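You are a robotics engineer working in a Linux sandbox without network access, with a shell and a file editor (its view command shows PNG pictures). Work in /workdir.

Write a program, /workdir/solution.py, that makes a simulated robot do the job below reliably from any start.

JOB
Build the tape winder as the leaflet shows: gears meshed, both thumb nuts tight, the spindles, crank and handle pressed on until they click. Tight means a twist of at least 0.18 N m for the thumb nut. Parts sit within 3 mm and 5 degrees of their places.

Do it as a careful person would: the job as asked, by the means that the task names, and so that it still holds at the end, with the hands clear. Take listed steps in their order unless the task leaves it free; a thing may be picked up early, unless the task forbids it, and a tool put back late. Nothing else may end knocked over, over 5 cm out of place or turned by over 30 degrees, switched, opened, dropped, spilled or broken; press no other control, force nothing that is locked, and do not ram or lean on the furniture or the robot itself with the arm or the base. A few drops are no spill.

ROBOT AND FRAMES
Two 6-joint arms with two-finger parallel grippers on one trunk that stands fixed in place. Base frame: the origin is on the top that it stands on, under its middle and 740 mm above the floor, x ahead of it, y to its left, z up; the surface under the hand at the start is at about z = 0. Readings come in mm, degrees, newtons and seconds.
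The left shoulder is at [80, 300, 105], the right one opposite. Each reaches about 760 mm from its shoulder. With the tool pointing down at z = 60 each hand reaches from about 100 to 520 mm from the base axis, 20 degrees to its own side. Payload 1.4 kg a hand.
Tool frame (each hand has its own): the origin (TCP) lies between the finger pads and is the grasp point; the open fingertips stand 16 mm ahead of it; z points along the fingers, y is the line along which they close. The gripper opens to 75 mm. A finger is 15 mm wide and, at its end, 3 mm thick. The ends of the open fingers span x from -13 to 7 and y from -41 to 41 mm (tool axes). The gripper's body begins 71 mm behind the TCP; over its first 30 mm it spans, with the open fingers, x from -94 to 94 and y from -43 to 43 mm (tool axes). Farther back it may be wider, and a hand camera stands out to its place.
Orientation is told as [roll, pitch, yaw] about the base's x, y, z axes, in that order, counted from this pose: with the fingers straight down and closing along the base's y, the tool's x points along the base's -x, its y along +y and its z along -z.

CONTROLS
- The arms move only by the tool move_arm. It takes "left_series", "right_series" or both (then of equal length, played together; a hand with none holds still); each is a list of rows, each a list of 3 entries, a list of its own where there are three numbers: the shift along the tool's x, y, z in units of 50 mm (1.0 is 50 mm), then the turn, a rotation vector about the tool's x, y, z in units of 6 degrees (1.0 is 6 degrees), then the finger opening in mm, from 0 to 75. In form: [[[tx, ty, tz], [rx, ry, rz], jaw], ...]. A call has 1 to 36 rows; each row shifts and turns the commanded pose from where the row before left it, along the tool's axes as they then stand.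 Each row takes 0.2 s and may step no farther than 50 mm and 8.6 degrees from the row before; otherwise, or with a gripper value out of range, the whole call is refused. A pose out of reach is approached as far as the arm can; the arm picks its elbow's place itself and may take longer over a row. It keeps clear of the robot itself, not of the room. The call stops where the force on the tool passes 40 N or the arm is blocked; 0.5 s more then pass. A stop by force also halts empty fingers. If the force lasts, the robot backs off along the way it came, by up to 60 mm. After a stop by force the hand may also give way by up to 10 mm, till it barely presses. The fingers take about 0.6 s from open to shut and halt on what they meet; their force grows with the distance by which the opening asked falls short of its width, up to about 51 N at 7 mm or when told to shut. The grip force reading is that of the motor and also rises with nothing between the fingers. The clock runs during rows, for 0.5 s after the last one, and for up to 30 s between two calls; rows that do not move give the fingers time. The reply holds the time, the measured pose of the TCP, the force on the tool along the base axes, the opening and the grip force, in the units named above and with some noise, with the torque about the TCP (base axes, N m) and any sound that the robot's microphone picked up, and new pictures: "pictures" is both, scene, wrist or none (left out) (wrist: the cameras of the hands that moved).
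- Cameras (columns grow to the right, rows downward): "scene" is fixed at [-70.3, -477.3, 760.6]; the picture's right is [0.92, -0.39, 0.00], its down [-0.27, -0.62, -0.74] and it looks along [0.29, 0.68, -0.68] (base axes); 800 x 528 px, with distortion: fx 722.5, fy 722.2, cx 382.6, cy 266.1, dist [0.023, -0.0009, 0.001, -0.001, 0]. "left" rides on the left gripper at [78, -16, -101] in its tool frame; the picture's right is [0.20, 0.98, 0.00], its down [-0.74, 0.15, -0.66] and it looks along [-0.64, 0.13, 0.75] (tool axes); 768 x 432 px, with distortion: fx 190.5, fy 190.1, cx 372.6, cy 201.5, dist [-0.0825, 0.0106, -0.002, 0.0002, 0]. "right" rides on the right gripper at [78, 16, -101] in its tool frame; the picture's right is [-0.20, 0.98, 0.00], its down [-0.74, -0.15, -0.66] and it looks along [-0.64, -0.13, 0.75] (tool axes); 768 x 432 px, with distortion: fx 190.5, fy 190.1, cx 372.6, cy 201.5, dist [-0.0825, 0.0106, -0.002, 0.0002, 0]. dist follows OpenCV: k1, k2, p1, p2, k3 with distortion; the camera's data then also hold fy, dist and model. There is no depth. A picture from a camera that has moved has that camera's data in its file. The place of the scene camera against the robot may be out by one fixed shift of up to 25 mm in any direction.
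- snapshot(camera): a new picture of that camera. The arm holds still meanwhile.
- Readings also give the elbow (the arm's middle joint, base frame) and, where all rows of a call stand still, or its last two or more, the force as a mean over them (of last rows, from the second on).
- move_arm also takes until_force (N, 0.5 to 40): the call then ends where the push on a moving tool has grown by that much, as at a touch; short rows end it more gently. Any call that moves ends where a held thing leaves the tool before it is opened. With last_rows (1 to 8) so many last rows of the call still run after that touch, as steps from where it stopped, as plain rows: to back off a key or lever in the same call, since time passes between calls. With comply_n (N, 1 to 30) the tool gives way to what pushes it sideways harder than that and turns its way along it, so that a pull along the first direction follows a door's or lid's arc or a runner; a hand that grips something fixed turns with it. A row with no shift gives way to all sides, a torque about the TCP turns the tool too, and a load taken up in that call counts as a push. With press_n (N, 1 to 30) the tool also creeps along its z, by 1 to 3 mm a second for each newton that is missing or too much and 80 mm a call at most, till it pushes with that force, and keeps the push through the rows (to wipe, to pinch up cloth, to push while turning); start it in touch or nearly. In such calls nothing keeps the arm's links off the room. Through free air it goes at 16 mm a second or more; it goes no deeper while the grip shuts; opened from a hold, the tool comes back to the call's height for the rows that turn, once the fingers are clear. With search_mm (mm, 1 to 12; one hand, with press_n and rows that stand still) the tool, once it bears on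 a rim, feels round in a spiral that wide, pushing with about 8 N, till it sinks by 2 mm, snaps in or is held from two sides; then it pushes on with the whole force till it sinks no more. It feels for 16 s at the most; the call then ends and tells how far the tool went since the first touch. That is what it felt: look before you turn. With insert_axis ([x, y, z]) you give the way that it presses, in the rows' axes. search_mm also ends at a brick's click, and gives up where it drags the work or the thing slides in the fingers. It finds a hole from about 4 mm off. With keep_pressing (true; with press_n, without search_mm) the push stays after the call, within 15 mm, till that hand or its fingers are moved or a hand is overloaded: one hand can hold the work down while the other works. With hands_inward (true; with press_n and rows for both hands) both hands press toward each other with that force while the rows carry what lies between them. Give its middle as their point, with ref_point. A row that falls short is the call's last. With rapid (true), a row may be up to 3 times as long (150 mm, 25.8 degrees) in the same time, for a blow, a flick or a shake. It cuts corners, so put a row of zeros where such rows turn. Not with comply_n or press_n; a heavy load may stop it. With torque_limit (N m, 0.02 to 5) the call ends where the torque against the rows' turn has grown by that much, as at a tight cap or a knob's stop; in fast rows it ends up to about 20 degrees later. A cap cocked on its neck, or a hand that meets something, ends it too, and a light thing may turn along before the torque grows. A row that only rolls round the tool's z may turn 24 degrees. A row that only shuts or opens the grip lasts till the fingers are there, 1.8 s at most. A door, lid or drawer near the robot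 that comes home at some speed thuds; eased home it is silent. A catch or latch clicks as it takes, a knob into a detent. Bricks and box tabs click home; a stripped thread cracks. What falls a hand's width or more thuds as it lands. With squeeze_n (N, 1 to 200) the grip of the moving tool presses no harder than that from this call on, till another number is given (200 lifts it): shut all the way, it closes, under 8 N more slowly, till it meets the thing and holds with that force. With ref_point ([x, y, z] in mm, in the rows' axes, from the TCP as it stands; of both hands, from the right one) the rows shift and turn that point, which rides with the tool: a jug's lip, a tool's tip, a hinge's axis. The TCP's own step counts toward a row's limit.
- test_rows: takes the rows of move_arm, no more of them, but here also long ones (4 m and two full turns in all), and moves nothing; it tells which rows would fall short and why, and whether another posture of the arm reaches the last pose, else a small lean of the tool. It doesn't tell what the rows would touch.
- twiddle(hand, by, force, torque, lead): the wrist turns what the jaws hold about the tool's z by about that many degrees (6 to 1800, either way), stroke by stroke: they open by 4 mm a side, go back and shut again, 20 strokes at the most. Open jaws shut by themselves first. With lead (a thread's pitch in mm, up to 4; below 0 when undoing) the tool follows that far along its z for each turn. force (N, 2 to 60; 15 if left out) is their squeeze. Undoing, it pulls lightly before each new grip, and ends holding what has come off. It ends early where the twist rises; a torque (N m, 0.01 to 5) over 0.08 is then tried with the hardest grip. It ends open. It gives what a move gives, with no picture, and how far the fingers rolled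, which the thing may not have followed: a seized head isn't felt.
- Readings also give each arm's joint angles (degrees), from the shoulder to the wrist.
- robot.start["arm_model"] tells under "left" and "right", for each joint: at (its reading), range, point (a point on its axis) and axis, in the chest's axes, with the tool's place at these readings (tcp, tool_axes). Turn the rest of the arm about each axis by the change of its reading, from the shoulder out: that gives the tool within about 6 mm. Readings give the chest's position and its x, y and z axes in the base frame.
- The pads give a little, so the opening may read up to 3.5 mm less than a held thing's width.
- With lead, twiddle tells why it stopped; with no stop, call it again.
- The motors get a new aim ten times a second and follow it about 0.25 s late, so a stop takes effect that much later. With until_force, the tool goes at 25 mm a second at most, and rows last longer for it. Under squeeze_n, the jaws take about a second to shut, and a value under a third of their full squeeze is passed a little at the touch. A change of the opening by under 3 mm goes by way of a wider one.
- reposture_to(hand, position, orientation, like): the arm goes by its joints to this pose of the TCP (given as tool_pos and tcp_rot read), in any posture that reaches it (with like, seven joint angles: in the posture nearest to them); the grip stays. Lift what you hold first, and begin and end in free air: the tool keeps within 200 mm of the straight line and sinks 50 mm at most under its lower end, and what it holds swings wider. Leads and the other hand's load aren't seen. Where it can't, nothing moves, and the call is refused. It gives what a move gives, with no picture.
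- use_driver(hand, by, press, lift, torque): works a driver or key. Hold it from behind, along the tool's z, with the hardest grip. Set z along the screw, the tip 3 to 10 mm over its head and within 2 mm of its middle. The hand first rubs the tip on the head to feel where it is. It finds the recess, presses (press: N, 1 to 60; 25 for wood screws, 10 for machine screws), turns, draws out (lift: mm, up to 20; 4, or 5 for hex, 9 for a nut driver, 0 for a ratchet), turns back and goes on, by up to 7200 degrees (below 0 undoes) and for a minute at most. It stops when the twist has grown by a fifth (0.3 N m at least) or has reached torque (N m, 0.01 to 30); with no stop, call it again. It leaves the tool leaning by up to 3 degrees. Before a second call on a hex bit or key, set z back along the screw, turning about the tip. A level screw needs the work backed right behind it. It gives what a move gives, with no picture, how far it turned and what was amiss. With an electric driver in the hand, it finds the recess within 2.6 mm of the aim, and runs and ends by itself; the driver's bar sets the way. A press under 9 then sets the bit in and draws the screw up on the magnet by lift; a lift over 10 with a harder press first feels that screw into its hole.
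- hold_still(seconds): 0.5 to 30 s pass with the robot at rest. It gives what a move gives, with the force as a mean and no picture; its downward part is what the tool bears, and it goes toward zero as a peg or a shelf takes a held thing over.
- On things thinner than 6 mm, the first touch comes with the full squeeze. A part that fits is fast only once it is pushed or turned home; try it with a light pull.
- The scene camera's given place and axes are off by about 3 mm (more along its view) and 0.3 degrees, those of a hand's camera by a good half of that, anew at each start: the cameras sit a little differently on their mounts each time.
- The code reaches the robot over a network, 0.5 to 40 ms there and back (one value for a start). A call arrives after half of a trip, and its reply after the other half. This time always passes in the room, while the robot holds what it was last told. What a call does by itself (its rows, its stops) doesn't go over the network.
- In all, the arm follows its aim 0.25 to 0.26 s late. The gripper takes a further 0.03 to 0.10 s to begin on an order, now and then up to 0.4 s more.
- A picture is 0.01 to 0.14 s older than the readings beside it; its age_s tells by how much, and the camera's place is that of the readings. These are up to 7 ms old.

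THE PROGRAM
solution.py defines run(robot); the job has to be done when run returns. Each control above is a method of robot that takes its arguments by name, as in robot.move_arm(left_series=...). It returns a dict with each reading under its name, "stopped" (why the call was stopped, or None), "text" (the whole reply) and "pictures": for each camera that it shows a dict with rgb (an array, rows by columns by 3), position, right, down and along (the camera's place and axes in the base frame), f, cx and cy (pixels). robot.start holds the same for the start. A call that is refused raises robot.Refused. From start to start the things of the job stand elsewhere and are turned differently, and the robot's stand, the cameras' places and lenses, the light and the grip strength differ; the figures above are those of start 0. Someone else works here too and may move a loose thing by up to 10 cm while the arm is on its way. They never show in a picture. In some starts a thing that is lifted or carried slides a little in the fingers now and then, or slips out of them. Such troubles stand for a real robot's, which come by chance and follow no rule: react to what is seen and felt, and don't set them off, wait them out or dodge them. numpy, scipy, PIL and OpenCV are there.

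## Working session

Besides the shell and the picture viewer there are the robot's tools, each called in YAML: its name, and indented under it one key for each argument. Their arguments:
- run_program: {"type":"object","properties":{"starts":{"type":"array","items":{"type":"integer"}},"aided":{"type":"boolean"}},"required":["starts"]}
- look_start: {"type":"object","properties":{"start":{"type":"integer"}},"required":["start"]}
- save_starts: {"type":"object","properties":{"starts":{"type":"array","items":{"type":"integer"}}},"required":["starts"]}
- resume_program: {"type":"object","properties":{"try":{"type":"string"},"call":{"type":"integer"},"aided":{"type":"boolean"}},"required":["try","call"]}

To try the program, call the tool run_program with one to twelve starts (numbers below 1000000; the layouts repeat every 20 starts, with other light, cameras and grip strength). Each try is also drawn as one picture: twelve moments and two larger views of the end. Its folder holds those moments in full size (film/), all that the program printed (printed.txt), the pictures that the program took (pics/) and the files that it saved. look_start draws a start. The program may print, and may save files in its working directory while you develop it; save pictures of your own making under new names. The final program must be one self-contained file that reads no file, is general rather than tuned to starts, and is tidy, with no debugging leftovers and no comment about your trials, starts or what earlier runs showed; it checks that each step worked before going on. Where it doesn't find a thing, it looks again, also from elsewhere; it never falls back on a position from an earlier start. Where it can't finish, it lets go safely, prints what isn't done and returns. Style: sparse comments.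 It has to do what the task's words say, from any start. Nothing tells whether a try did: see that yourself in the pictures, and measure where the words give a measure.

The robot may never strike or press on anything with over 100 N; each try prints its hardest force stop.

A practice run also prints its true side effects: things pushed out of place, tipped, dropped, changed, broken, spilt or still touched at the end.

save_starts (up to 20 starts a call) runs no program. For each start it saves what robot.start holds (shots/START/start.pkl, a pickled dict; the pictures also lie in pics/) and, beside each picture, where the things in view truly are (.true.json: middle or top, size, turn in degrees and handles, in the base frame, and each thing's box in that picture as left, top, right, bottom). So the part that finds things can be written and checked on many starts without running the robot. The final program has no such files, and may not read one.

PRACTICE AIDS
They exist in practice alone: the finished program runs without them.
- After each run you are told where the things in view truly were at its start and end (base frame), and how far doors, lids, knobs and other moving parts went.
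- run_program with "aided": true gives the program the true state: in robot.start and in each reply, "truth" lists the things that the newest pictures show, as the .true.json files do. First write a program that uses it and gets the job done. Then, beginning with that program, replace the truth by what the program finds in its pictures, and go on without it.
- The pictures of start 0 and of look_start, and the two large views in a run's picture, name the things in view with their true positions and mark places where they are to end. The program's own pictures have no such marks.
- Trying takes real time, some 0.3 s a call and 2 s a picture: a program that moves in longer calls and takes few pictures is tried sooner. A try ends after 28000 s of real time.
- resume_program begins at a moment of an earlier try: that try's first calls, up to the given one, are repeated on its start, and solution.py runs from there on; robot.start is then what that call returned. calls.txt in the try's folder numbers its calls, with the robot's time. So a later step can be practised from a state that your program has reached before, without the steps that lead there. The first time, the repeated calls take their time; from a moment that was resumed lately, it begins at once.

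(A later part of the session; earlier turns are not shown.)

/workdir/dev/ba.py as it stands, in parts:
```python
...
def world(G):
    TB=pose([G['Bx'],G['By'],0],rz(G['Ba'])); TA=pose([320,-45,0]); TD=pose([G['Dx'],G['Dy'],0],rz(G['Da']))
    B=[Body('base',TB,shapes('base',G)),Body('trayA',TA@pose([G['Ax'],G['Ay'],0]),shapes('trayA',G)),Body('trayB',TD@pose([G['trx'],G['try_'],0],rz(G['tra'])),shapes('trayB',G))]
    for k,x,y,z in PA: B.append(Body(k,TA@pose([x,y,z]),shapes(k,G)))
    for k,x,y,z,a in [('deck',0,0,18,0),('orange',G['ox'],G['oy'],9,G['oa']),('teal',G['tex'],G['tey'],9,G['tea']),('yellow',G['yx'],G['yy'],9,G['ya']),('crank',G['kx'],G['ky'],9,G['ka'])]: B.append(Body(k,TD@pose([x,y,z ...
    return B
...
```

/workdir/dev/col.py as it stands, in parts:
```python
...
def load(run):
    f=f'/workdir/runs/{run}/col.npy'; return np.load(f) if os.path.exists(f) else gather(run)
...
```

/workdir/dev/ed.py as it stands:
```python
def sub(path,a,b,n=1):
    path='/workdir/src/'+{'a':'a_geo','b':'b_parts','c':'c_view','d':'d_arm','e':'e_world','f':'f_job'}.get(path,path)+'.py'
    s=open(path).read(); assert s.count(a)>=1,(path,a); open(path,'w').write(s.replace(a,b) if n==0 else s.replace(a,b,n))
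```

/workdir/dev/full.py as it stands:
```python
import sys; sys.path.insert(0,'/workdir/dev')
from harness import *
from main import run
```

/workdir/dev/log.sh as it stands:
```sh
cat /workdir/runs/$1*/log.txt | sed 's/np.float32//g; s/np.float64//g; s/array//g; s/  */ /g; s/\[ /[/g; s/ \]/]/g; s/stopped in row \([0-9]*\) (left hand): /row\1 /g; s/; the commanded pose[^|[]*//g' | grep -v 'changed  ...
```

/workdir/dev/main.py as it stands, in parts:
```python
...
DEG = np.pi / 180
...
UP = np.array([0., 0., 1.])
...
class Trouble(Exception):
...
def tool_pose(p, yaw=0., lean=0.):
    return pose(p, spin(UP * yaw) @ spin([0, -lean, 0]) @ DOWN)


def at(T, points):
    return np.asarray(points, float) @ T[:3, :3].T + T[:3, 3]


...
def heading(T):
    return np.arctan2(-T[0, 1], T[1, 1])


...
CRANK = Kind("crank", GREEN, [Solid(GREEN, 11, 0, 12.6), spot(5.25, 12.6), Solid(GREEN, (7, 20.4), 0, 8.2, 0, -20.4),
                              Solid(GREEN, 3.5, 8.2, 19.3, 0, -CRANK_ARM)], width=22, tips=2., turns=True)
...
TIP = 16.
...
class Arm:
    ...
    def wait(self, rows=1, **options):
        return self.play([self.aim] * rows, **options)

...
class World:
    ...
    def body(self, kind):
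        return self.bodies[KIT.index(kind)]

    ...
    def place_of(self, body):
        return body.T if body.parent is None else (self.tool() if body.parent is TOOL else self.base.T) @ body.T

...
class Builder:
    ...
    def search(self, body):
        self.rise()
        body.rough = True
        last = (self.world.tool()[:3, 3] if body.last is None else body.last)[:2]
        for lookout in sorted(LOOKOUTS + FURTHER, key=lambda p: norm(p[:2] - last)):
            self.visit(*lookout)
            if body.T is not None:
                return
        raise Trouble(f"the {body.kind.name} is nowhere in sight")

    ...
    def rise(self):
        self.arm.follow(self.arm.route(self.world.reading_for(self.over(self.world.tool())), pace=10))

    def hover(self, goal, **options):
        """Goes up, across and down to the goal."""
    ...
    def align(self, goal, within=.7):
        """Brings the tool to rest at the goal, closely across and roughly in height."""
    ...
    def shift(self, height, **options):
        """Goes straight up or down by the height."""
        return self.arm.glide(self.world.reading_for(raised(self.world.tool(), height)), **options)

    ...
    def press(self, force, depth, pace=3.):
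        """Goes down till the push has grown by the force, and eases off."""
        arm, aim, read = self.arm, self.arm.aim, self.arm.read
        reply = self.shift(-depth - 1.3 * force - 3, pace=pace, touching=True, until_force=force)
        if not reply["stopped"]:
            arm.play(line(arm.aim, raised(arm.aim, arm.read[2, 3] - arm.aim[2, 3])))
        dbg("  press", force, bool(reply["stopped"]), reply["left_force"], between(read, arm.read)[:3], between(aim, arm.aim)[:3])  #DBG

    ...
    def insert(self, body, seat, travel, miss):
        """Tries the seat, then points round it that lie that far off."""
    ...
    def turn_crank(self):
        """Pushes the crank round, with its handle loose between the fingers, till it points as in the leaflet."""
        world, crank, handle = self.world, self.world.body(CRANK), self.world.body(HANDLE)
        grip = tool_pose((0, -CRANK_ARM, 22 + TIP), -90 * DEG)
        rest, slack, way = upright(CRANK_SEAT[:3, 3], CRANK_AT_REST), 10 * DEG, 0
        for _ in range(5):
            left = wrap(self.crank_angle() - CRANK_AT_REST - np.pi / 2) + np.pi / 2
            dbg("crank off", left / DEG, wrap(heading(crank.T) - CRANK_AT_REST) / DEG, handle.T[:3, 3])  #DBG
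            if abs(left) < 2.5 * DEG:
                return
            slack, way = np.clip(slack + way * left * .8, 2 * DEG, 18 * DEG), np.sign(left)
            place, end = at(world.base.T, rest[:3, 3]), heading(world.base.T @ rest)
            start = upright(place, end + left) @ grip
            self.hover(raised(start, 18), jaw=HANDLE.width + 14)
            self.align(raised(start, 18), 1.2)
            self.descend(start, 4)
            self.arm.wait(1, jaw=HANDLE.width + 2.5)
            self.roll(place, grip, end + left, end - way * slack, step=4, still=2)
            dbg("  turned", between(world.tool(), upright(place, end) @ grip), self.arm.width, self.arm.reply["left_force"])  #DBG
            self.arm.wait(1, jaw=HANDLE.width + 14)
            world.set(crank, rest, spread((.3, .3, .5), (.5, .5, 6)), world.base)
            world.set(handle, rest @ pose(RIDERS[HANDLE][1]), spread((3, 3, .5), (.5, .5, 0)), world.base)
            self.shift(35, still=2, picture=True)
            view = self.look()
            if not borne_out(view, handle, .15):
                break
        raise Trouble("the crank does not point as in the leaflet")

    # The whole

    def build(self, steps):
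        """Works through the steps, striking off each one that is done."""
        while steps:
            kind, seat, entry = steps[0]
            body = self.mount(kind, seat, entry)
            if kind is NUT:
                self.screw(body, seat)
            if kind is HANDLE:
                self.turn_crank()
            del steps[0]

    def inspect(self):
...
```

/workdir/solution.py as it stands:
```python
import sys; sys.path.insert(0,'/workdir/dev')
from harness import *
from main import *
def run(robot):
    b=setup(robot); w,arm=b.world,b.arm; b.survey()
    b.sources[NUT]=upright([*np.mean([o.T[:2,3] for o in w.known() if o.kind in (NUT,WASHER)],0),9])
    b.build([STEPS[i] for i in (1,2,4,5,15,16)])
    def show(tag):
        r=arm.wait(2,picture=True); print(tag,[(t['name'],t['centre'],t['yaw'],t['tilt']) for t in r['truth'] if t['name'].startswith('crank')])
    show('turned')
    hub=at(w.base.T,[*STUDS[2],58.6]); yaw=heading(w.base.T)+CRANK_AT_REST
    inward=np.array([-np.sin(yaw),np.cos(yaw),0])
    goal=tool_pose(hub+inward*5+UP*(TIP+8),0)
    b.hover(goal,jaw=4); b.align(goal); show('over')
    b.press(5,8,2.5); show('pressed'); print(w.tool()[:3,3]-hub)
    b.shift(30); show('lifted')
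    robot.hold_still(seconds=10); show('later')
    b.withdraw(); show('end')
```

```bash
cd /workdir; cat > dev/drift.py <<'E'
import glob,re,sys,numpy as np
R={}
for d in sorted(sum((glob.glob(f'/workdir/runs/{p}*') for p in sys.argv[1:]),[])):
    try: L=open(d+'/log.txt').read().split('\n')
    except: continue
    over=None
    for l in L:
        m=re.match(r'grip ([a-z ]+) (\S+) (\S+) (\S+)',l)
        if m: k=m.group(1)
        s=l.strip()
        if s.startswith(('over','in [')):
            V=[np.array(x.split(),float) for x in re.findall(r'\[([-\d. e+]+)\]',l)]
            if s.startswith('over'): over=V[0][:3] if not V[1].any() else None
            elif over is not None: R.setdefault(k,[]).append(np.r_[over,V[0][:3]]); over=None
np.set_printoptions(precision=1,suppress=True,linewidth=150)
for k,r in R.items():
    r=np.array(r); print(f'{k:14}',len(r),'over',r[:,:3].mean(0),r[:,:3].std(0),'in',r[:,3:5].mean(0),r[:,3:5].std(0),'drift',(r[:,3:5]-r[:,:2]).mean(0),(r[:,3:5]-r[:,:2]).std(0))
print(np.array(R['crank']))
E
python3 dev/drift.py 019 020 022
```

```text
bearing        27 over [ 0.1 -0.2  9.6] [0.4 0.4 0.8] in [-0.3  0.1] [0.5 0.4] drift [-0.4  0.3] [0.6 0.4]
crank gear     10 over [-0.1 -0.  11. ] [0.5 0.4 0.6] in [-0.2  0.2] [0.5 0.4] drift [-0.   0.3] [0.4 0.4]
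double gear    11 over [ 0.1  0.1 14.4] [0.4 0.5 0.5] in [-0.1  0.1] [0.6 2. ] drift [-0.2  0. ] [0.7 2. ]
crank          14 over [-0.   0.  13.2] [0.5 0.4 0.9] in [-0.6  1.1] [0.4 0.6] drift [-0.5  1.1] [0.5 0.8]
handle         10 over [-0.3  0.1 15.9] [0.4 0.6 0.7] in [-0.7  0.2] [0.4 0.5] drift [-0.4  0.2] [0.5 0.5]
spindle gear   7 over [ 0.2  0.1 11.1] [0.3 0.5 0.6] in [-0.6  0.3] [0.3 0.5] drift [-0.8  0.2] [0.4 0.7]
pillar         12 over [ 0.1 -0.4 62.4] [0.4 0.4 1.3] in [-0.8  0.3] [0.4 0.4] drift [-0.8  0.7] [0.7 0.4]
deck           6 over [ 0.2  0.  28.1] [0.5 0.5 0.8] in [-0.3  0.1] [0.5 0.4] drift [-0.5  0.1] [0.6 0.4]
washer         12 over [ 0.1 -0.  20.2] [0.5 0.5 0.7] in [-0.8  0.6] [0.4 0.7] drift [-0.9  0.7] [0.5 0.7]
thumb nut      14 over [ 0.1 -0.  10.6] [0.5 0.5 1.3] in [-0.4  0.1] [0.5 0.7] drift [-0.5  0.1] [0.5 0.6]
idler spindle  6 over [-0.   0.1  9.8] [0.2 0.5 1. ] in [-0.4  0.3] [0.2 0.6] drift [-0.4  0.2] [0.3 0.4]
drive spindle  8 over [-0.1  0.3  9.6] [0.4 0.5 0.8] in [-0.1  0.2] [0.7 0.6] drift [-0. -0.] [0.8 0.5]
[[ 0.1  0.3 14.7 -0.3  1.   8.6]
 [ 0.9  0.  13.7 -0.   0.5  8.8]
 [-0.5 -0.2 14.2 -0.9  2.   8.4]
 [-0.5  0.1 13.6 -0.5  1.8  8.4]
 [-0.5  0.6 13.4 -0.1  0.6  7.9]
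 [-0.1 -0.4 12.6 -1.3  1.1  7.8]
 [-0.6 -0.4 13.1 -0.8  0.5  8.6]
 [-0.1 -0.6 13.1 -1.3  1.6  8.3]
 [-0.4  0.5 13.9 -0.5  0.7 -0.8]
 [ 0.1 -0.3 11.1 -0.9  0.   7.4]
 [ 0.5 -0.7 12.6 -0.5  1.7  7.1]
 [ 0.6  0.4 12.6  0.2  0.8  8.7]
 [ 0.4  0.6 13.5 -0.3  2.4  9. ]
 [-0.5  0.4 12.5 -1.   0.9  7.1]]
```

```bash
cd /workdir; python3 - <<'E'
import sys; sys.path.insert(0,'dev')
from ed import sub
sub('f',"""CRANK_AT_REST), 10 * DEG, 0
        for _ in range(5):""","""CRANK_AT_REST), 14 * DEG, 0
        for attempt in range(6):""")
sub('f',"""            if abs(left) < 2.5 * DEG:
                return
""","""            if abs(left) < (1.6 + .3 * attempt) * DEG:
                return
""")
sub('f',"""        raise Trouble("the crank does not point as in the leaflet")
""","""        raise Trouble("the crank does not point as in the leaflet")

    def level_crank(self):
        \"\"\"The crank tips its gear within the bearing's play; a light push behind the hub stands it up again.\"\"\"
        behind = at(self.world.place_of(self.world.body(CRANK)), [0, 6.5, CRANK.solids[0].z1])
        goal = tool_pose(behind + UP * (TIP + 8), heading(self.world.base.T))
        self.hover(goal, jaw=4)
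        self.align(goal)
        self.press(5, 8, 2.5)
        self.shift(30)
""")
sub('f',"""                self.turn_crank()
""","""                self.turn_crank()
                self.level_crank()
""")
sub('f',"""        self.rise()
        x, y = self.world.base.T[:2, 3]
""","""        self.rise()
        self.arm.wait(1, jaw=75)
        x, y = self.world.base.T[:2, 3]
""")
E
cp dev/full.py solution.py; python3 -c "
import sys; sys.path.insert(0,'dev'); import build; build.load()"
```

```text
(no output)
```

run_program:
  starts: [60,61,62,63,64,65,66,67,68,69]

```text
start 60: the program ran to its end; ended at 1264 s after 454 calls; force stops 0; side effects: none; picture: runs/023_start60/film.png
truly, at the start (base frame, mm): winder base middle [305.0, 200.0, 38.0], turned -90.0 degrees; ball bearing middle [239.0, 17.0, 19.0], turned -90.0 degrees; ball bearing middle [239.0, -45.0, 19.0], turned -90.0 degrees; ball bearing middle [239.0, -107.0, 19.0], turned -90.0 degrees; crank gear middle [265.0, 532.0, 28.0], turned -98.0 degrees; double gear middle [247.0, 414.0, 23.0], turned -98.0 degrees; spindle gear middle [319.0, 398.0, 32.0], turned -98.0 degrees; cassette deck middle [397.0, 452.0, 26.0], turned -98.0 degrees; pillar middle [401.0, 17.0, 26.0], turned -90.0 degrees; washer middle [293.0, 17.0, 19.0], turned -90.0 degrees; pillar middle [401.0, -45.0, 26.0], turned -90.0 degrees; washer middle [293.0, -45.0, 19.0], turned -90.0 degrees; thumb nut middle [347.0, 17.0, 16.0], turned -90.0 degrees; thumb nut middle [347.0, -45.0, 16.0], turned -90.0 degrees; drive spindle middle [293.0, -107.0, 20.0], turned -90.0 degrees; idler spindle middle [347.0, -107.0, 20.0], turned -90.0 degrees
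truly, at the end (base frame, mm): winder base middle [305.0, 200.0, 38.0], turned -90.0 degrees; crank gear middle [261.0, 136.0, 37.0], turned 13.0 degrees; double gear middle [299.0, 157.0, 32.0], turned 106.0 degrees; spindle gear middle [335.0, 180.0, 41.0], turned -161.0 degrees; cassette deck middle [336.0, 200.0, 58.0], turned -90.0 degrees; pillar middle [335.0, 133.0, 33.0], turned -162.0 degrees; washer middle [335.0, 132.0, 59.0], turned -136.0 degrees; pillar middle [335.0, 268.0, 33.0], turned -50.0 degrees; washer middle [336.0, 268.0, 59.0], turned -123.0 degrees; thumb nut middle [335.0, 132.0, 67.0], turned -162.0 degrees; thumb nut middle [335.0, 268.0, 67.0], turned 131.0 degrees; drive spindle middle [335.0, 180.0, 69.0], turned -158.0 degrees; idler spindle middle [336.0, 222.0, 69.0], turned -115.0 degrees; crank arm middle [247.0, 128.0, 56.0], turned -150.0 degrees; crank handle middle [230.0, 119.0, 67.0], turned 60.0 degrees; pink record cloth middle [634.0, -244.0, 15.0]
spindle gear: it does not go on
double gear: it does not go on
thumb nut: it does not go on
thumb nut: tightened with 0.31 N m
thumb nut: tightened with 0.33 N m
crank: it does not go on
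handle: it does not go on
handle: it does not go on
The tape winder is built.

start 61: the program ran to its end; ended at 1115 s after 391 calls; force stops 0; side effects: none; picture: runs/023_start61/film.png
truly, at the start (base frame, mm): winder base middle [305.0, 200.0, 38.0], turned -90.0 degrees; ball bearing middle [239.0, 17.0, 19.0], turned -90.0 degrees; ball bearing middle [239.0, -45.0, 19.0], turned -90.0 degrees; ball bearing middle [239.0, -107.0, 19.0], turned -90.0 degrees; crank gear middle [258.0, 512.0, 28.0], turned -89.0 degrees; double gear middle [261.0, 392.0, 23.0], turned -89.0 degrees; spindle gear middle [334.0, 389.0, 32.0], turned -89.0 degrees; cassette deck middle [402.0, 456.0, 26.0], turned -89.0 degrees; pillar middle [401.0, 17.0, 26.0], turned -90.0 degrees; washer middle [293.0, 17.0, 19.0], turned -90.0 degrees; pillar middle [401.0, -45.0, 26.0], turned -90.0 degrees; washer middle [293.0, -45.0, 19.0], turned -90.0 degrees; thumb nut middle [347.0, 17.0, 16.0], turned -90.0 degrees; thumb nut middle [347.0, -45.0, 16.0], turned -90.0 degrees; drive spindle middle [293.0, -107.0, 20.0], turned -90.0 degrees; idler spindle middle [347.0, -107.0, 20.0], turned -90.0 degrees
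truly, at the end (base frame, mm): winder base middle [305.0, 200.0, 38.0], turned -90.0 degrees; crank gear middle [260.0, 136.0, 37.0], turned 15.0 degrees; double gear middle [299.0, 157.0, 32.0], turned -167.0 degrees; spindle gear middle [335.0, 180.0, 41.0], turned 144.0 degrees; cassette deck middle [335.0, 200.0, 58.0], turned -90.0 degrees; pillar middle [334.0, 133.0, 33.0], turned 1.0 degrees; washer middle [335.0, 132.0, 59.0], turned -132.0 degrees; pillar middle [335.0, 268.0, 33.0], turned -51.0 degrees; washer middle [335.0, 268.0, 59.0], turned -123.0 degrees; thumb nut middle [335.0, 132.0, 67.0], turned -152.0 degrees; thumb nut middle [335.0, 268.0, 67.0], turned 10.0 degrees; drive spindle middle [335.0, 180.0, 69.0], turned 180.0 degrees; idler spindle middle [335.0, 221.0, 69.0], turned -115.0 degrees; crank arm middle [246.0, 128.0, 56.0], turned -149.0 degrees; crank handle middle [230.0, 118.0, 67.0], turned -139.0 degrees; pink record cloth middle [634.0, -244.0, 15.0]
thumb nut: tightened with 0.37 N m
thumb nut: it does not go on
thumb nut: tightened with 0.42 N m
crank: it does not go on
The tape winder is built.

start 62: the program ran to its end; ended at 1114 s after 376 calls; force stops 0; side effects: none; picture: runs/023_start62/film.png
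truly, at the start (base frame, mm): winder base middle [305.0, 200.0, 38.0], turned -90.0 degrees; ball bearing middle [239.0, 17.0, 19.0], turned -90.0 degrees; ball bearing middle [239.0, -45.0, 19.0], turned -90.0 degrees; ball bearing middle [239.0, -107.0, 19.0], turned -90.0 degrees; crank gear middle [271.0, 506.0, 28.0], turned -89.0 degrees; double gear middle [273.0, 386.0, 23.0], turned -89.0 degrees; spindle gear middle [346.0, 383.0, 32.0], turned -89.0 degrees; cassette deck middle [415.0, 449.0, 26.0], turned -89.0 degrees; pillar middle [401.0, 17.0, 26.0], turned -90.0 degrees; washer middle [293.0, 17.0, 19.0], turned -90.0 degrees; pillar middle [401.0, -45.0, 26.0], turned -90.0 degrees; washer middle [293.0, -45.0, 19.0], turned -90.0 degrees; thumb nut middle [347.0, 17.0, 16.0], turned -90.0 degrees; thumb nut middle [347.0, -45.0, 16.0], turned -90.0 degrees; drive spindle middle [293.0, -107.0, 20.0], turned -90.0 degrees; idler spindle middle [347.0, -107.0, 20.0], turned -90.0 degrees
truly, at the end (base frame, mm): winder base middle [306.0, 200.0, 38.0], turned -90.0 degrees; crank gear middle [261.0, 137.0, 37.0], turned -4.0 degrees; double gear middle [299.0, 157.0, 32.0], turned 111.0 degrees; cassette deck middle [336.0, 201.0, 58.0], turned -91.0 degrees; pillar middle [336.0, 133.0, 33.0], turned -143.0 degrees; washer middle [336.0, 132.0, 59.0], turned -120.0 degrees; thumb nut middle [336.0, 132.0, 67.0], turned -150.0 degrees; thumb nut middle [336.0, 268.0, 67.0], turned 150.0 degrees; drive spindle middle [335.0, 180.0, 69.0], turned -107.0 degrees; idler spindle middle [336.0, 222.0, 69.0], turned -115.0 degrees; crank arm middle [247.0, 130.0, 56.0], turned -152.0 degrees; crank handle middle [230.0, 121.0, 67.0], turned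 80.0 degrees; pink record cloth middle [634.0, -244.0, 15.0]; winder parts board middle [320.0, -43.0, 11.0], turned -91.0 degrees; gear board middle [340.0, 448.0, 9.0], turned -89.0 degrees; leaflet middle [595.0, 169.0, 133.0], turned -88.0 degrees
double gear: it is not where it was
thumb nut: tightened with 0.40 N m
thumb nut: tightened with 0.34 N m
crank: it does not go on
The tape winder is built.

start 63: the program ran to its end; ended at 1151 s after 414 calls; force stops 0; side effects: none; picture: runs/023_start63/film.png
truly, at the start (base frame, mm): winder base middle [305.0, 200.0, 38.0], turned -90.0 degrees; ball bearing middle [239.0, 17.0, 19.0], turned -90.0 degrees; ball bearing middle [239.0, -45.0, 19.0], turned -90.0 degrees; ball bearing middle [239.0, -107.0, 19.0], turned -90.0 degrees; crank gear middle [243.0, 495.0, 28.0], turned -86.0 degrees; double gear middle [252.0, 376.0, 23.0], turned -86.0 degrees; spindle gear middle [325.0, 376.0, 32.0], turned -86.0 degrees; cassette deck middle [390.0, 446.0, 26.0], turned -86.0 degrees; pillar middle [401.0, 17.0, 26.0], turned -90.0 degrees; washer middle [293.0, 17.0, 19.0], turned -90.0 degrees; pillar middle [401.0, -45.0, 26.0], turned -90.0 degrees; washer middle [293.0, -45.0, 19.0], turned -90.0 degrees; thumb nut middle [347.0, 17.0, 16.0], turned -90.0 degrees; thumb nut middle [347.0, -45.0, 16.0], turned -90.0 degrees; drive spindle middle [293.0, -107.0, 20.0], turned -90.0 degrees; idler spindle middle [347.0, -107.0, 20.0], turned -90.0 degrees
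truly, at the end (base frame, mm): winder base middle [305.0, 200.0, 38.0], turned -90.0 degrees; crank gear middle [260.0, 136.0, 37.0], turned -58.0 degrees; double gear middle [299.0, 158.0, 32.0], turned 132.0 degrees; cassette deck middle [335.0, 201.0, 58.0], turned -90.0 degrees; pillar middle [335.0, 133.0, 33.0], turned -1.0 degrees; washer middle [335.0, 133.0, 59.0], turned -134.0 degrees; thumb nut middle [335.0, 132.0, 67.0], turned -149.0 degrees; thumb nut middle [335.0, 268.0, 67.0], turned -91.0 degrees; drive spindle middle [335.0, 180.0, 69.0], turned -143.0 degrees; idler spindle middle [335.0, 222.0, 69.0], turned -114.0 degrees; crank arm middle [247.0, 128.0, 56.0], turned -150.0 degrees; crank handle middle [230.0, 119.0, 67.0], turned -140.0 degrees; pink record cloth middle [634.0, -244.0, 15.0]; winder parts board middle [321.0, -44.0, 11.0], turned -90.0 degrees; gear board middle [315.0, 440.0, 9.0], turned -86.0 degrees; leaflet middle [588.0, 131.0, 133.0], turned -85.0 degrees
crank gear: it does not go on
thumb nut: tightened with 0.34 N m
thumb nut: tightened with 0.33 N m
crank: it does not go on
The tape winder is built.

start 64: the program ran to its end; ended at 1059 s after 371 calls; force stops 0; side effects: none; picture: runs/023_start64/film.png
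truly, at the start (base frame, mm): winder base middle [262.0, 192.0, 38.0], turned -99.0 degrees; ball bearing middle [239.0, 17.0, 19.0], turned -90.0 degrees; ball bearing middle [239.0, -45.0, 19.0], turned -90.0 degrees; ball bearing middle [239.0, -107.0, 19.0], turned -90.0 degrees; crank gear middle [229.0, 521.0, 28.0], turned -88.0 degrees; double gear middle [232.0, 401.0, 23.0], turned -88.0 degrees; spindle gear middle [306.0, 398.0, 32.0], turned -88.0 degrees; cassette deck middle [374.0, 465.0, 26.0], turned -88.0 degrees; pillar middle [401.0, 17.0, 26.0], turned -90.0 degrees; washer middle [293.0, 17.0, 19.0], turned -90.0 degrees; pillar middle [401.0, -45.0, 26.0], turned -90.0 degrees; washer middle [293.0, -45.0, 19.0], turned -90.0 degrees; thumb nut middle [347.0, 17.0, 16.0], turned -90.0 degrees; thumb nut middle [347.0, -45.0, 16.0], turned -90.0 degrees; drive spindle middle [293.0, -107.0, 20.0], turned -90.0 degrees; idler spindle middle [347.0, -107.0, 20.0], turned -90.0 degrees
truly, at the end (base frame, mm): winder base middle [262.0, 192.0, 38.0], turned -99.0 degrees; crank gear middle [208.0, 135.0, 37.0], turned 0.0 degrees; double gear middle [250.0, 150.0, 32.0], turned -165.0 degrees; cassette deck middle [292.0, 188.0, 58.0], turned -99.0 degrees; washer middle [282.0, 120.0, 59.0], turned -150.0 degrees; thumb nut middle [282.0, 120.0, 67.0], turned -157.0 degrees; thumb nut middle [302.0, 255.0, 67.0], turned -79.0 degrees; drive spindle middle [289.0, 168.0, 69.0], turned -147.0 degrees; idler spindle middle [296.0, 209.0, 69.0], turned -120.0 degrees; crank arm middle [194.0, 130.0, 56.0], turned -160.0 degrees; crank handle middle [175.0, 123.0, 67.0], turned 115.0 degrees; pink record cloth middle [634.0, -244.0, 15.0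]; winder parts board middle [320.0, -45.0, 11.0], turned -90.0 degrees; gear board middle [299.0, 463.0, 9.0], turned -88.0 degrees; leaflet middle [595.0, 254.0, 133.0], turned -88.0 degrees
thumb nut: tightened with 0.36 N m
thumb nut: tightened with 0.40 N m
crank: it does not go on
The tape winder is built.

start 65: the program ran to its end; ended at 1104 s after 390 calls; force stops 0; side effects: none; picture: runs/023_start65/film.png
truly, at the start (base frame, mm): winder base middle [305.0, 200.0, 38.0], turned -90.0 degrees; ball bearing middle [239.0, 17.0, 19.0], turned -90.0 degrees; ball bearing middle [239.0, -45.0, 19.0], turned -90.0 degrees; ball bearing middle [239.0, -107.0, 19.0], turned -90.0 degrees; crank gear middle [252.0, 525.0, 28.0], turned -98.0 degrees; double gear middle [234.0, 406.0, 23.0], turned -98.0 degrees; spindle gear middle [306.0, 391.0, 32.0], turned -98.0 degrees; cassette deck middle [385.0, 445.0, 26.0], turned -98.0 degrees; pillar middle [401.0, 17.0, 26.0], turned -90.0 degrees; washer middle [293.0, 17.0, 19.0], turned -90.0 degrees; pillar middle [401.0, -45.0, 26.0], turned -90.0 degrees; washer middle [293.0, -45.0, 19.0], turned -90.0 degrees; thumb nut middle [347.0, 17.0, 16.0], turned -90.0 degrees; thumb nut middle [347.0, -45.0, 16.0], turned -90.0 degrees; drive spindle middle [293.0, -107.0, 20.0], turned -90.0 degrees; idler spindle middle [347.0, -107.0, 20.0], turned -90.0 degrees
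truly, at the end (base frame, mm): winder base middle [305.0, 200.0, 38.0], turned -90.0 degrees; crank gear middle [260.0, 135.0, 37.0], turned -3.0 degrees; double gear middle [299.0, 157.0, 32.0], turned -178.0 degrees; cassette deck middle [335.0, 200.0, 58.0], turned -91.0 degrees; pillar middle [334.0, 132.0, 33.0], turned -2.0 degrees; thumb nut middle [335.0, 132.0, 67.0], turned -150.0 degrees; thumb nut middle [335.0, 268.0, 67.0], turned -89.0 degrees; drive spindle middle [335.0, 180.0, 69.0], turned 126.0 degrees; idler spindle middle [335.0, 222.0, 69.0], turned -114.0 degrees; crank arm middle [246.0, 127.0, 55.0], turned -148.0 degrees; crank handle middle [230.0, 117.0, 67.0], turned -139.0 degrees; pink record cloth middle [634.0, -244.0, 15.0]; winder parts board middle [320.0, -45.0, 11.0], turned -90.0 degrees; gear board middle [310.0, 456.0, 9.0], turned -98.0 degrees; leaflet middle [584.0, 233.0, 133.0], turned -86.0 degrees
crank gear: it is not where it was
thumb nut: tightened with 0.36 N m
thumb nut: tightened with 0.35 N m
drive spindle: it does not go on
The tape winder is built.

start 66: the program ran to its end; ended at 1220 s after 426 calls; force stops 0; side effects: none; picture: runs/023_start66/film.png
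truly, at the start (base frame, mm): winder base middle [293.0, 198.0, 38.0], turned -89.0 degrees; ball bearing middle [239.0, 17.0, 19.0], turned -90.0 degrees; crank gear middle [267.0, 511.0, 28.0], turned -93.0 degrees; double gear middle [260.0, 391.0, 23.0], turned -93.0 degrees; spindle gear middle [332.0, 382.0, 32.0], turned -93.0 degrees; cassette deck middle [406.0, 442.0, 26.0], turned -93.0 degrees; pillar middle [401.0, 17.0, 26.0], turned -90.0 degrees; washer middle [293.0, 17.0, 19.0], turned -90.0 degrees; pillar middle [401.0, -45.0, 26.0], turned -90.0 degrees; washer middle [293.0, -45.0, 19.0], turned -90.0 degrees; thumb nut middle [347.0, 17.0, 16.0], turned -90.0 degrees; thumb nut middle [347.0, -45.0, 16.0], turned -90.0 degrees; drive spindle middle [293.0, -107.0, 20.0], turned -90.0 degrees; idler spindle middle [347.0, -107.0, 20.0], turned -90.0 degrees; crank arm middle [339.0, 491.0, 19.0], turned -93.0 degrees; crank handle middle [401.0, -107.0, 22.0], turned -90.0 degrees
truly, at the end (base frame, mm): winder base middle [293.0, 198.0, 38.0], turned -89.0 degrees; crank gear middle [248.0, 133.0, 37.0], turned 3.0 degrees; double gear middle [287.0, 155.0, 32.0], turned -164.0 degrees; spindle gear middle [323.0, 178.0, 41.0], turned 117.0 degrees; cassette deck middle [323.0, 199.0, 58.0], turned -89.0 degrees; washer middle [324.0, 131.0, 59.0], turned -121.0 degrees; pillar middle [322.0, 266.0, 33.0], turned -52.0 degrees; washer middle [322.0, 267.0, 59.0], turned -125.0 degrees; thumb nut middle [323.0, 131.0, 67.0], turned -148.0 degrees; thumb nut middle [322.0, 266.0, 67.0], turned 129.0 degrees; drive spindle middle [323.0, 178.0, 69.0], turned 169.0 degrees; idler spindle middle [322.0, 220.0, 69.0], turned -102.0 degrees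; crank arm middle [235.0, 125.0, 56.0], turned -149.0 degrees; crank handle middle [218.0, 115.0, 67.0], turned 54.0 degrees; pink record cloth middle [634.0, -244.0, 15.0]; winder parts board middle [320.0, -45.0, 11.0], turned -90.0 degrees
spindle gear: it is not where it was
washer: it does not go on
thumb nut: tightened with 0.35 N m
thumb nut: tightened with 0.39 N m
crank: it does not go on
The tape winder is built.

start 67: the program ran to its end; ended at 1284 s after 468 calls; force stops 0; side effects: none; picture: runs/023_start67/film.png
truly, at the start (base frame, mm): winder base middle [305.0, 200.0, 38.0], turned -90.0 degrees; ball bearing middle [239.0, 17.0, 19.0], turned -90.0 degrees; ball bearing middle [239.0, -45.0, 19.0], turned -90.0 degrees; ball bearing middle [239.0, -107.0, 19.0], turned -90.0 degrees; crank gear middle [224.0, 529.0, 28.0], turned -92.0 degrees; double gear middle [219.0, 409.0, 23.0], turned -92.0 degrees; spindle gear middle [292.0, 401.0, 32.0], turned -92.0 degrees; cassette deck middle [365.0, 463.0, 26.0], turned -92.0 degrees; pillar middle [401.0, 17.0, 26.0], turned -90.0 degrees; washer middle [293.0, 17.0, 19.0], turned -90.0 degrees; pillar middle [401.0, -45.0, 26.0], turned -90.0 degrees; washer middle [293.0, -45.0, 19.0], turned -90.0 degrees; thumb nut middle [347.0, 17.0, 16.0], turned -90.0 degrees; thumb nut middle [347.0, -45.0, 16.0], turned -90.0 degrees; drive spindle middle [293.0, -107.0, 20.0], turned -90.0 degrees; idler spindle middle [347.0, -107.0, 20.0], turned -90.0 degrees
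truly, at the end (base frame, mm): winder base middle [305.0, 200.0, 38.0], turned -90.0 degrees; crank gear middle [260.0, 136.0, 37.0], turned 4.0 degrees; double gear middle [299.0, 157.0, 32.0], turned 124.0 degrees; cassette deck middle [335.0, 201.0, 58.0], turned -90.0 degrees; pillar middle [335.0, 133.0, 33.0], turned -162.0 degrees; washer middle [336.0, 132.0, 59.0], turned -145.0 degrees; thumb nut middle [335.0, 132.0, 67.0], turned -147.0 degrees; thumb nut middle [335.0, 268.0, 67.0], turned 147.0 degrees; drive spindle middle [335.0, 180.0, 69.0], turned 157.0 degrees; idler spindle middle [335.0, 222.0, 69.0], turned -115.0 degrees; crank arm middle [246.0, 128.0, 55.0], turned -151.0 degrees; crank handle middle [229.0, 118.0, 67.0], turned 58.0 degrees; pink record cloth middle [634.0, -244.0, 15.0]; winder parts board middle [320.0, -45.0, 11.0], turned -90.0 degrees; leaflet middle [591.0, 161.0, 133.0], turned -88.0 degrees; gear board middle [290.0, 466.0, 9.0], turned -92.0 degrees
double gear: it does not go on
washer: it does not go on
thumb nut: tightened with 0.36 N m
thumb nut: tightened with 0.33 N m
crank: it does not go on
crank: it does not go on
The tape winder is built.

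start 68: the program ran to its end; ended at 836 s after 287 calls; force stops 0; side effects: none; picture: runs/023_start68/film.png
truly, at the start (base frame, mm): winder base middle [262.0, 193.0, 38.0], turned -94.0 degrees; ball bearing middle [239.0, 17.0, 19.0], turned -90.0 degrees; ball bearing middle [239.0, -45.0, 19.0], turned -90.0 degrees; ball bearing middle [239.0, -107.0, 19.0], turned -90.0 degrees; crank gear middle [220.0, 520.0, 28.0], turned -96.0 degrees; double gear middle [207.0, 401.0, 23.0], turned -96.0 degrees; spindle gear middle [279.0, 388.0, 32.0], turned -96.0 degrees; cassette deck middle [356.0, 445.0, 26.0], turned -96.0 degrees; pillar middle [401.0, 17.0, 26.0], turned -90.0 degrees; washer middle [293.0, 17.0, 19.0], turned -90.0 degrees; pillar middle [401.0, -45.0, 26.0], turned -90.0 degrees; washer middle [293.0, -45.0, 19.0], turned -90.0 degrees; thumb nut middle [347.0, 17.0, 16.0], turned -90.0 degrees; thumb nut middle [347.0, -45.0, 16.0], turned -90.0 degrees; drive spindle middle [293.0, -107.0, 20.0], turned -90.0 degrees; idler spindle middle [347.0, -107.0, 20.0], turned -90.0 degrees
truly, at the end (base frame, mm): winder base middle [316.0, 220.0, 38.0], turned -21.0 degrees; crank gear middle [359.0, 156.0, 37.0], turned -128.0 degrees; double gear middle [353.0, 197.0, 32.0], turned -109.0 degrees; spindle gear middle [347.0, 239.0, 41.0], turned -94.0 degrees; cassette deck middle [327.0, 247.0, 58.0], turned -21.0 degrees; pillar middle [391.0, 223.0, 33.0], turned 65.0 degrees; washer middle [390.0, 223.0, 59.0], turned -53.0 degrees; pillar middle [263.0, 272.0, 33.0], turned 19.0 degrees; washer middle [264.0, 272.0, 59.0], turned -51.0 degrees; thumb nut middle [390.0, 223.0, 67.0], turned -83.0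 degrees; thumb nut middle [263.0, 272.0, 67.0], turned 65.0 degrees; drive spindle middle [293.0, -107.0, 20.0], turned -90.0 degrees; idler spindle middle [347.0, -107.0, 20.0], turned -90.0 degrees; crank arm middle [291.0, 497.0, 19.0], turned -96.0 degrees; crank handle middle [401.0, -107.0, 22.0], turned -90.0 degrees; leaflet middle [595.0, 231.0, 133.0], turned -91.0 degrees
thumb nut: tightened with 0.30 N m
thumb nut: the base is not where it was
thumb nut: the base is not where it was
thumb nut: the fingers missed it
thumb nut: the fingers missed it
Stopped: the thumb nut is not tight. Not done: thumb nut, idler spindle, drive spindle, crank, handle.

start 69: the program ran to its end; ended at 1144 s after 394 calls; force stops 0; side effects: none; picture: runs/023_start69/film.png
truly, at the start (base frame, mm): winder base middle [273.0, 186.0, 38.0], turned -90.0 degrees; ball bearing middle [237.0, 8.0, 19.0], turned -90.0 degrees; ball bearing middle [237.0, -54.0, 19.0], turned -90.0 degrees; ball bearing middle [238.0, -116.0, 19.0], turned -90.0 degrees; crank gear middle [260.0, 544.0, 28.0], turned -103.0 degrees; double gear middle [233.0, 427.0, 23.0], turned -103.0 degrees; spindle gear middle [303.0, 405.0, 32.0], turned -103.0 degrees; cassette deck middle [385.0, 453.0, 26.0], turned -103.0 degrees; pillar middle [399.0, 9.0, 26.0], turned -90.0 degrees; washer middle [291.0, 8.0, 19.0], turned -90.0 degrees; pillar middle [399.0, -53.0, 26.0], turned -90.0 degrees; washer middle [291.0, -54.0, 19.0], turned -90.0 degrees; thumb nut middle [345.0, 9.0, 16.0], turned -90.0 degrees; thumb nut middle [345.0, -53.0, 16.0], turned -90.0 degrees; drive spindle middle [292.0, -116.0, 20.0], turned -90.0 degrees; idler spindle middle [346.0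, -115.0, 20.0], turned -90.0 degrees
truly, at the end (base frame, mm): winder base middle [273.0, 186.0, 38.0], turned -90.0 degrees; crank gear middle [229.0, 122.0, 37.0], turned -45.0 degrees; double gear middle [268.0, 143.0, 32.0], turned 110.0 degrees; spindle gear middle [303.0, 166.0, 41.0], turned 79.0 degrees; cassette deck middle [303.0, 186.0, 58.0], turned -90.0 degrees; pillar middle [304.0, 119.0, 33.0], turned -5.0 degrees; washer middle [304.0, 118.0, 59.0], turned -125.0 degrees; pillar middle [302.0, 255.0, 33.0], turned -53.0 degrees; washer middle [303.0, 254.0, 59.0], turned -126.0 degrees; thumb nut middle [304.0, 118.0, 67.0], turned -89.0 degrees; thumb nut middle [303.0, 254.0, 67.0], turned -60.0 degrees; drive spindle middle [303.0, 166.0, 69.0], turned -174.0 degrees; idler spindle middle [303.0, 207.0, 69.0], turned -120.0 degrees; crank arm middle [215.0, 113.0, 56.0], turned -148.0 degrees; crank handle middle [199.0, 103.0, 67.0], turned -129.0 degrees; pink record cloth middle [634.0, -244.0, 15.0]
washer: it does not go on
thumb nut: it does not go on
thumb nut: tightened with 0.32 N m
thumb nut: tightened with 0.36 N m
crank: it does not go on
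The tape winder is built.
```

```bash
cd /workdir; awk '/== tight/,0' runs/023_start68/log.txt | grep -v "align\|truth" | sed 's/np.float..//g; s/stopped in row/row/; s/(left hand)//' | cut -c1-230 | head -90
```

```text
== tight call 202 t=592.5 real=1260
grip thumb nut 4.79 -131.81 0.0 [ 57.38  43.48  66.73  69.79  90.   -74.43]
   pic203 nu [-0.15  0.18  0.16] 
  above [0.13 0.06 0.01] 0.93 0.81
  at grip [ 0.23 -0.3  -0.15]
   pic206 nu [-0.29  0.15  0.19] 
  held 0.75 23.8 51.0 [ 0.12  0.18 19.7 ] was [ 0.24  0.26 19.69]
yaw 2.32
   pic208 nu [-0.26 -0.28 -0.09] 
  in hand 23.8 [ 0.24  0.21 19.88] [ -1.08   0.53 131.56] 0.55 1.0
  over [-0.21  0.32 10.86  0.06  0.05 -0.03] [0. 0.]
   [211 t=620.7] move_arm {'until_force': 6} row 9 : the force on the tool changed by as much as was asked; the commanded pose now lies on the row's line, as far along as the tool got stopped in row 9 (left hand): the force on the
  press 6 True [-1.7, 0.1, -0.4] [  0.2  -1.  -11.5] [ 0.96 -1.27 -6.93]
  in [ 0.07 -0.69 -0.68 -0.24  0.03 -0.03]
   pic213 nu [-0.   -0.29 -0.22] spind2:0.4/0.0 washe11:0.3/0.0
  left at [ 0.1  -0.02  0.13 -0.11  0.02 -0.02] 0.75 0.66
== placed thumb nut call 213 t=624.2 real=1316
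   pic215 nu [0.04 0.1  0.19] 
   pic217 nu [0.09 0.18 0.18] 
  nut [30.36 67.97 67.33] [ 0.24 -1.3  -1.31] base [252.68 190.78] -5.27 638.6
  stroke 211.78 6.56 None [-0.07, 0.16, 0.05] [2.5, -0.4, 1.6] 24.2
  nut [30.36 67.97 66.66] [-1.16 -0.19 -1.37] base [252.68 190.78] -5.27 649.6
  stroke 211.69 5.83 None [0.0, 0.1, 0.11] [4.0, 0.1, 3.6] 24.2
  nut [30.36 67.97 65.93] [ 0.44 -0.03 -1.2 ] base [252.68 190.78] -5.27 660.0
  stroke 212.3 5.09 None [0.08, 0.16, 0.06] [3.5, -0.2, 2.3] 24.4
  nut [30.36 67.97 65.19] [-0.47 -0.41 -0.14] base [252.68 190.78] -5.27 670.1
  stroke 211.1 4.36 None [-0.01, 0.13, 0.06] [4.5, -0.9, 0.8] 24.8
  nut [30.36 67.97 64.46] [ 0.74  0.64 -0.02] base [252.68 190.78] -5.27 679.9
  stroke 212.1 3.62 None [-0.14, -0.1, 0.08] [1.0, -0.1, -0.3] 25.4
   pic237 nu [0.08 0.13 0.11] 
  nut [30.37 67.98 63.71] [-1.36  1.08 -1.41] base [252.91 191.78] -5.06 690.6
  stroke 211.7 2.89 None [-0.07, 0.01, 0.03] [3.5, 0.8, 2.0] 25.1
  nut [30.37 67.98 62.99] [0.94 0.54 0.35] base [252.91 191.78] -5.06 701.6
  stroke 211.27 2.15 None [-0.04, 0.09, 0.03] [3.5, -0.5, 0.6] 25.0
  nut [30.37 67.98 62.25] [-0.15 -0.18 -0.78] base [252.91 191.78] -5.06 711.9
  stroke 212.3 1.42 None [-0.05, -0.06, 0.03] [3.1, -0.9, 1.0] 24.4
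  nut [30.37 67.98 61.52] [-0.26  0.57 -1.24] base [252.91 191.78] -5.06 721.9
  stroke 211.68 0.68 None [0.06, 0.15, 0.1] [2.4, -1.2, 1.9] 24.3
  nut [30.37 67.98 60.78] [ 0.22 -1.02 -0.24] base [252.91 191.78] -5.06 737.5
  stroke 211.67 0.0 None [-0.13, -0.11, 0.1] [1.6, -0.8, 1.3] 24.1
   pic257 nu [0.07 0.15 0.21] base0:0.6/0.1 deck1:0.3/0.0 spind2:0.0/0.0 crank3:0.0/0.0 doubl4:0.0/0.0 thumb10:0.0/0.0 washe12:0.0/0.0
  relocate base [(0.05)]
TROUBLE screw the base is not where it was
   pic261 nu [-0.14  0.07  0.24] 
found base 0.52 [-122.2   -61.46    0.39] 126.54 [(0.21), (0.33)]
   pic262 nu [-0.02  0.01  0.07] base0:0.9/0.3 deck1:0.0/0.0 crank3:0.0/0.0 doubl4:0.0/0.0 thumb9:0.0/0.0 pilla14:0.5/0.2
   [263 t=775.3] move_arm {} None left hand out of reach, approached as far as the arm can: row 12 (row 12: the arm would meet the robot's body; short by 29.0 mm and 3.0 degrees) [0.6, 3.1, -1.7]
   pic263 nu [ 0.1  -0.14 -0.03] base0:0.9/0.2 deck1:0.0/0.0 spind2:0.0/0.0 crank3:0.0/0.0 doubl4:0.0/0.0 thumb9:0.0/0.0
  relocate base [(0.14)]
   [264 t=780.6] move_arm {} None left hand out of reach, approached as far as the arm can: row 4 (row 4: the arm would meet the robot's body; short by 5.0 mm and 0.0 degrees) [0.3, -1.5, 1.2]
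   [265 t=781.4] move_arm {'rapid': True} None left hand out of reach, approached as far as the arm can: row 1 (row 1: the arm would meet the robot's body; short by 36.0 mm and 2.0 degrees) [1.0, -0.8, 1.0]
   pic265 nu [ 0.11 -0.06 -0.05] base0:0.9/0.2 deck1:0.0/0.0 spind2:0.0/0.0 crank3:0.0/0.0 doubl4:0.0/0.0 thumb9:0.0/0.0 pilla14:1.0/0.2
  relocate base [(0.18)]
TROUBLE screw the base is not where it was
   pic269 nu [-0.02 -0.36  0.14] 
   pic270 nu [ 0.08 -0.12  0.14] 
   pic271 nu [ 0.07 -0.33  0.37] 
   pic272 nu [ 0.92  1.53 -0.34] 
found base 0.51 [306.66 217.78   0.32] -112.38 [(0.82)]
   pic273 nu [ 0.2  -0.06  0.12] deck1:0.0/0.0 spind2:0.0/0.0 crank3:0.0/0.0 doubl4:0.0/0.0 thumb9:0.0/0.0 thumb10:0.0/0.0
   pic274 nu [-0.54  0.02 -0.2 ] deck1:0.0/0.0 spind2:0.0/0.0 crank3:0.0/0.0 doubl4:0.0/0.0 thumb9:0.0/0.0 thumb10:0.0/0.0 washe11:0.0/0.0 washe12:0.0/0.0
   pic276 nu [-0.48  0.09 -0.25] deck1:0.0/0.0 spind2:0.0/0.0 crank3:0.0/0.0 doubl4:0.0/0.0 thumb9:0.0/0.0 thumb10:0.0/0.0 washe11:0.0/0.0 washe12:0.1/0.0
  nut [30.38 67.98 60.11] [-0.81 -0.78 -2.22] base [307.23 217.3 ] -112.38 814.7
TROUBLE screw the fingers missed it
   pic280 nu [-0.4   0.02 -0.33] deck1:0.0/0.0 spind2:0.0/0.0 crank3:0.0/0.0 doubl4:0.0/0.0 thumb9:0.0/0.0 thumb10:0.0/0.0 washe11:0.0/0.0 washe12:0.1/0.0
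   pic282 nu [-0.32  0.08 -0.33] deck1:0.0/0.0 spind2:0.0/0.0 doubl4:0.0/0.0 thumb9:0.0/0.0 thumb10:0.0/0.0 washe11:0.0/0.0 washe12:0.1/0.0
  nut [30.38 67.98 60.1 ] [-0.16 -2.25  0.56] base [307.25 216.84] -112.38 827.5
TROUBLE screw the fingers missed it
```

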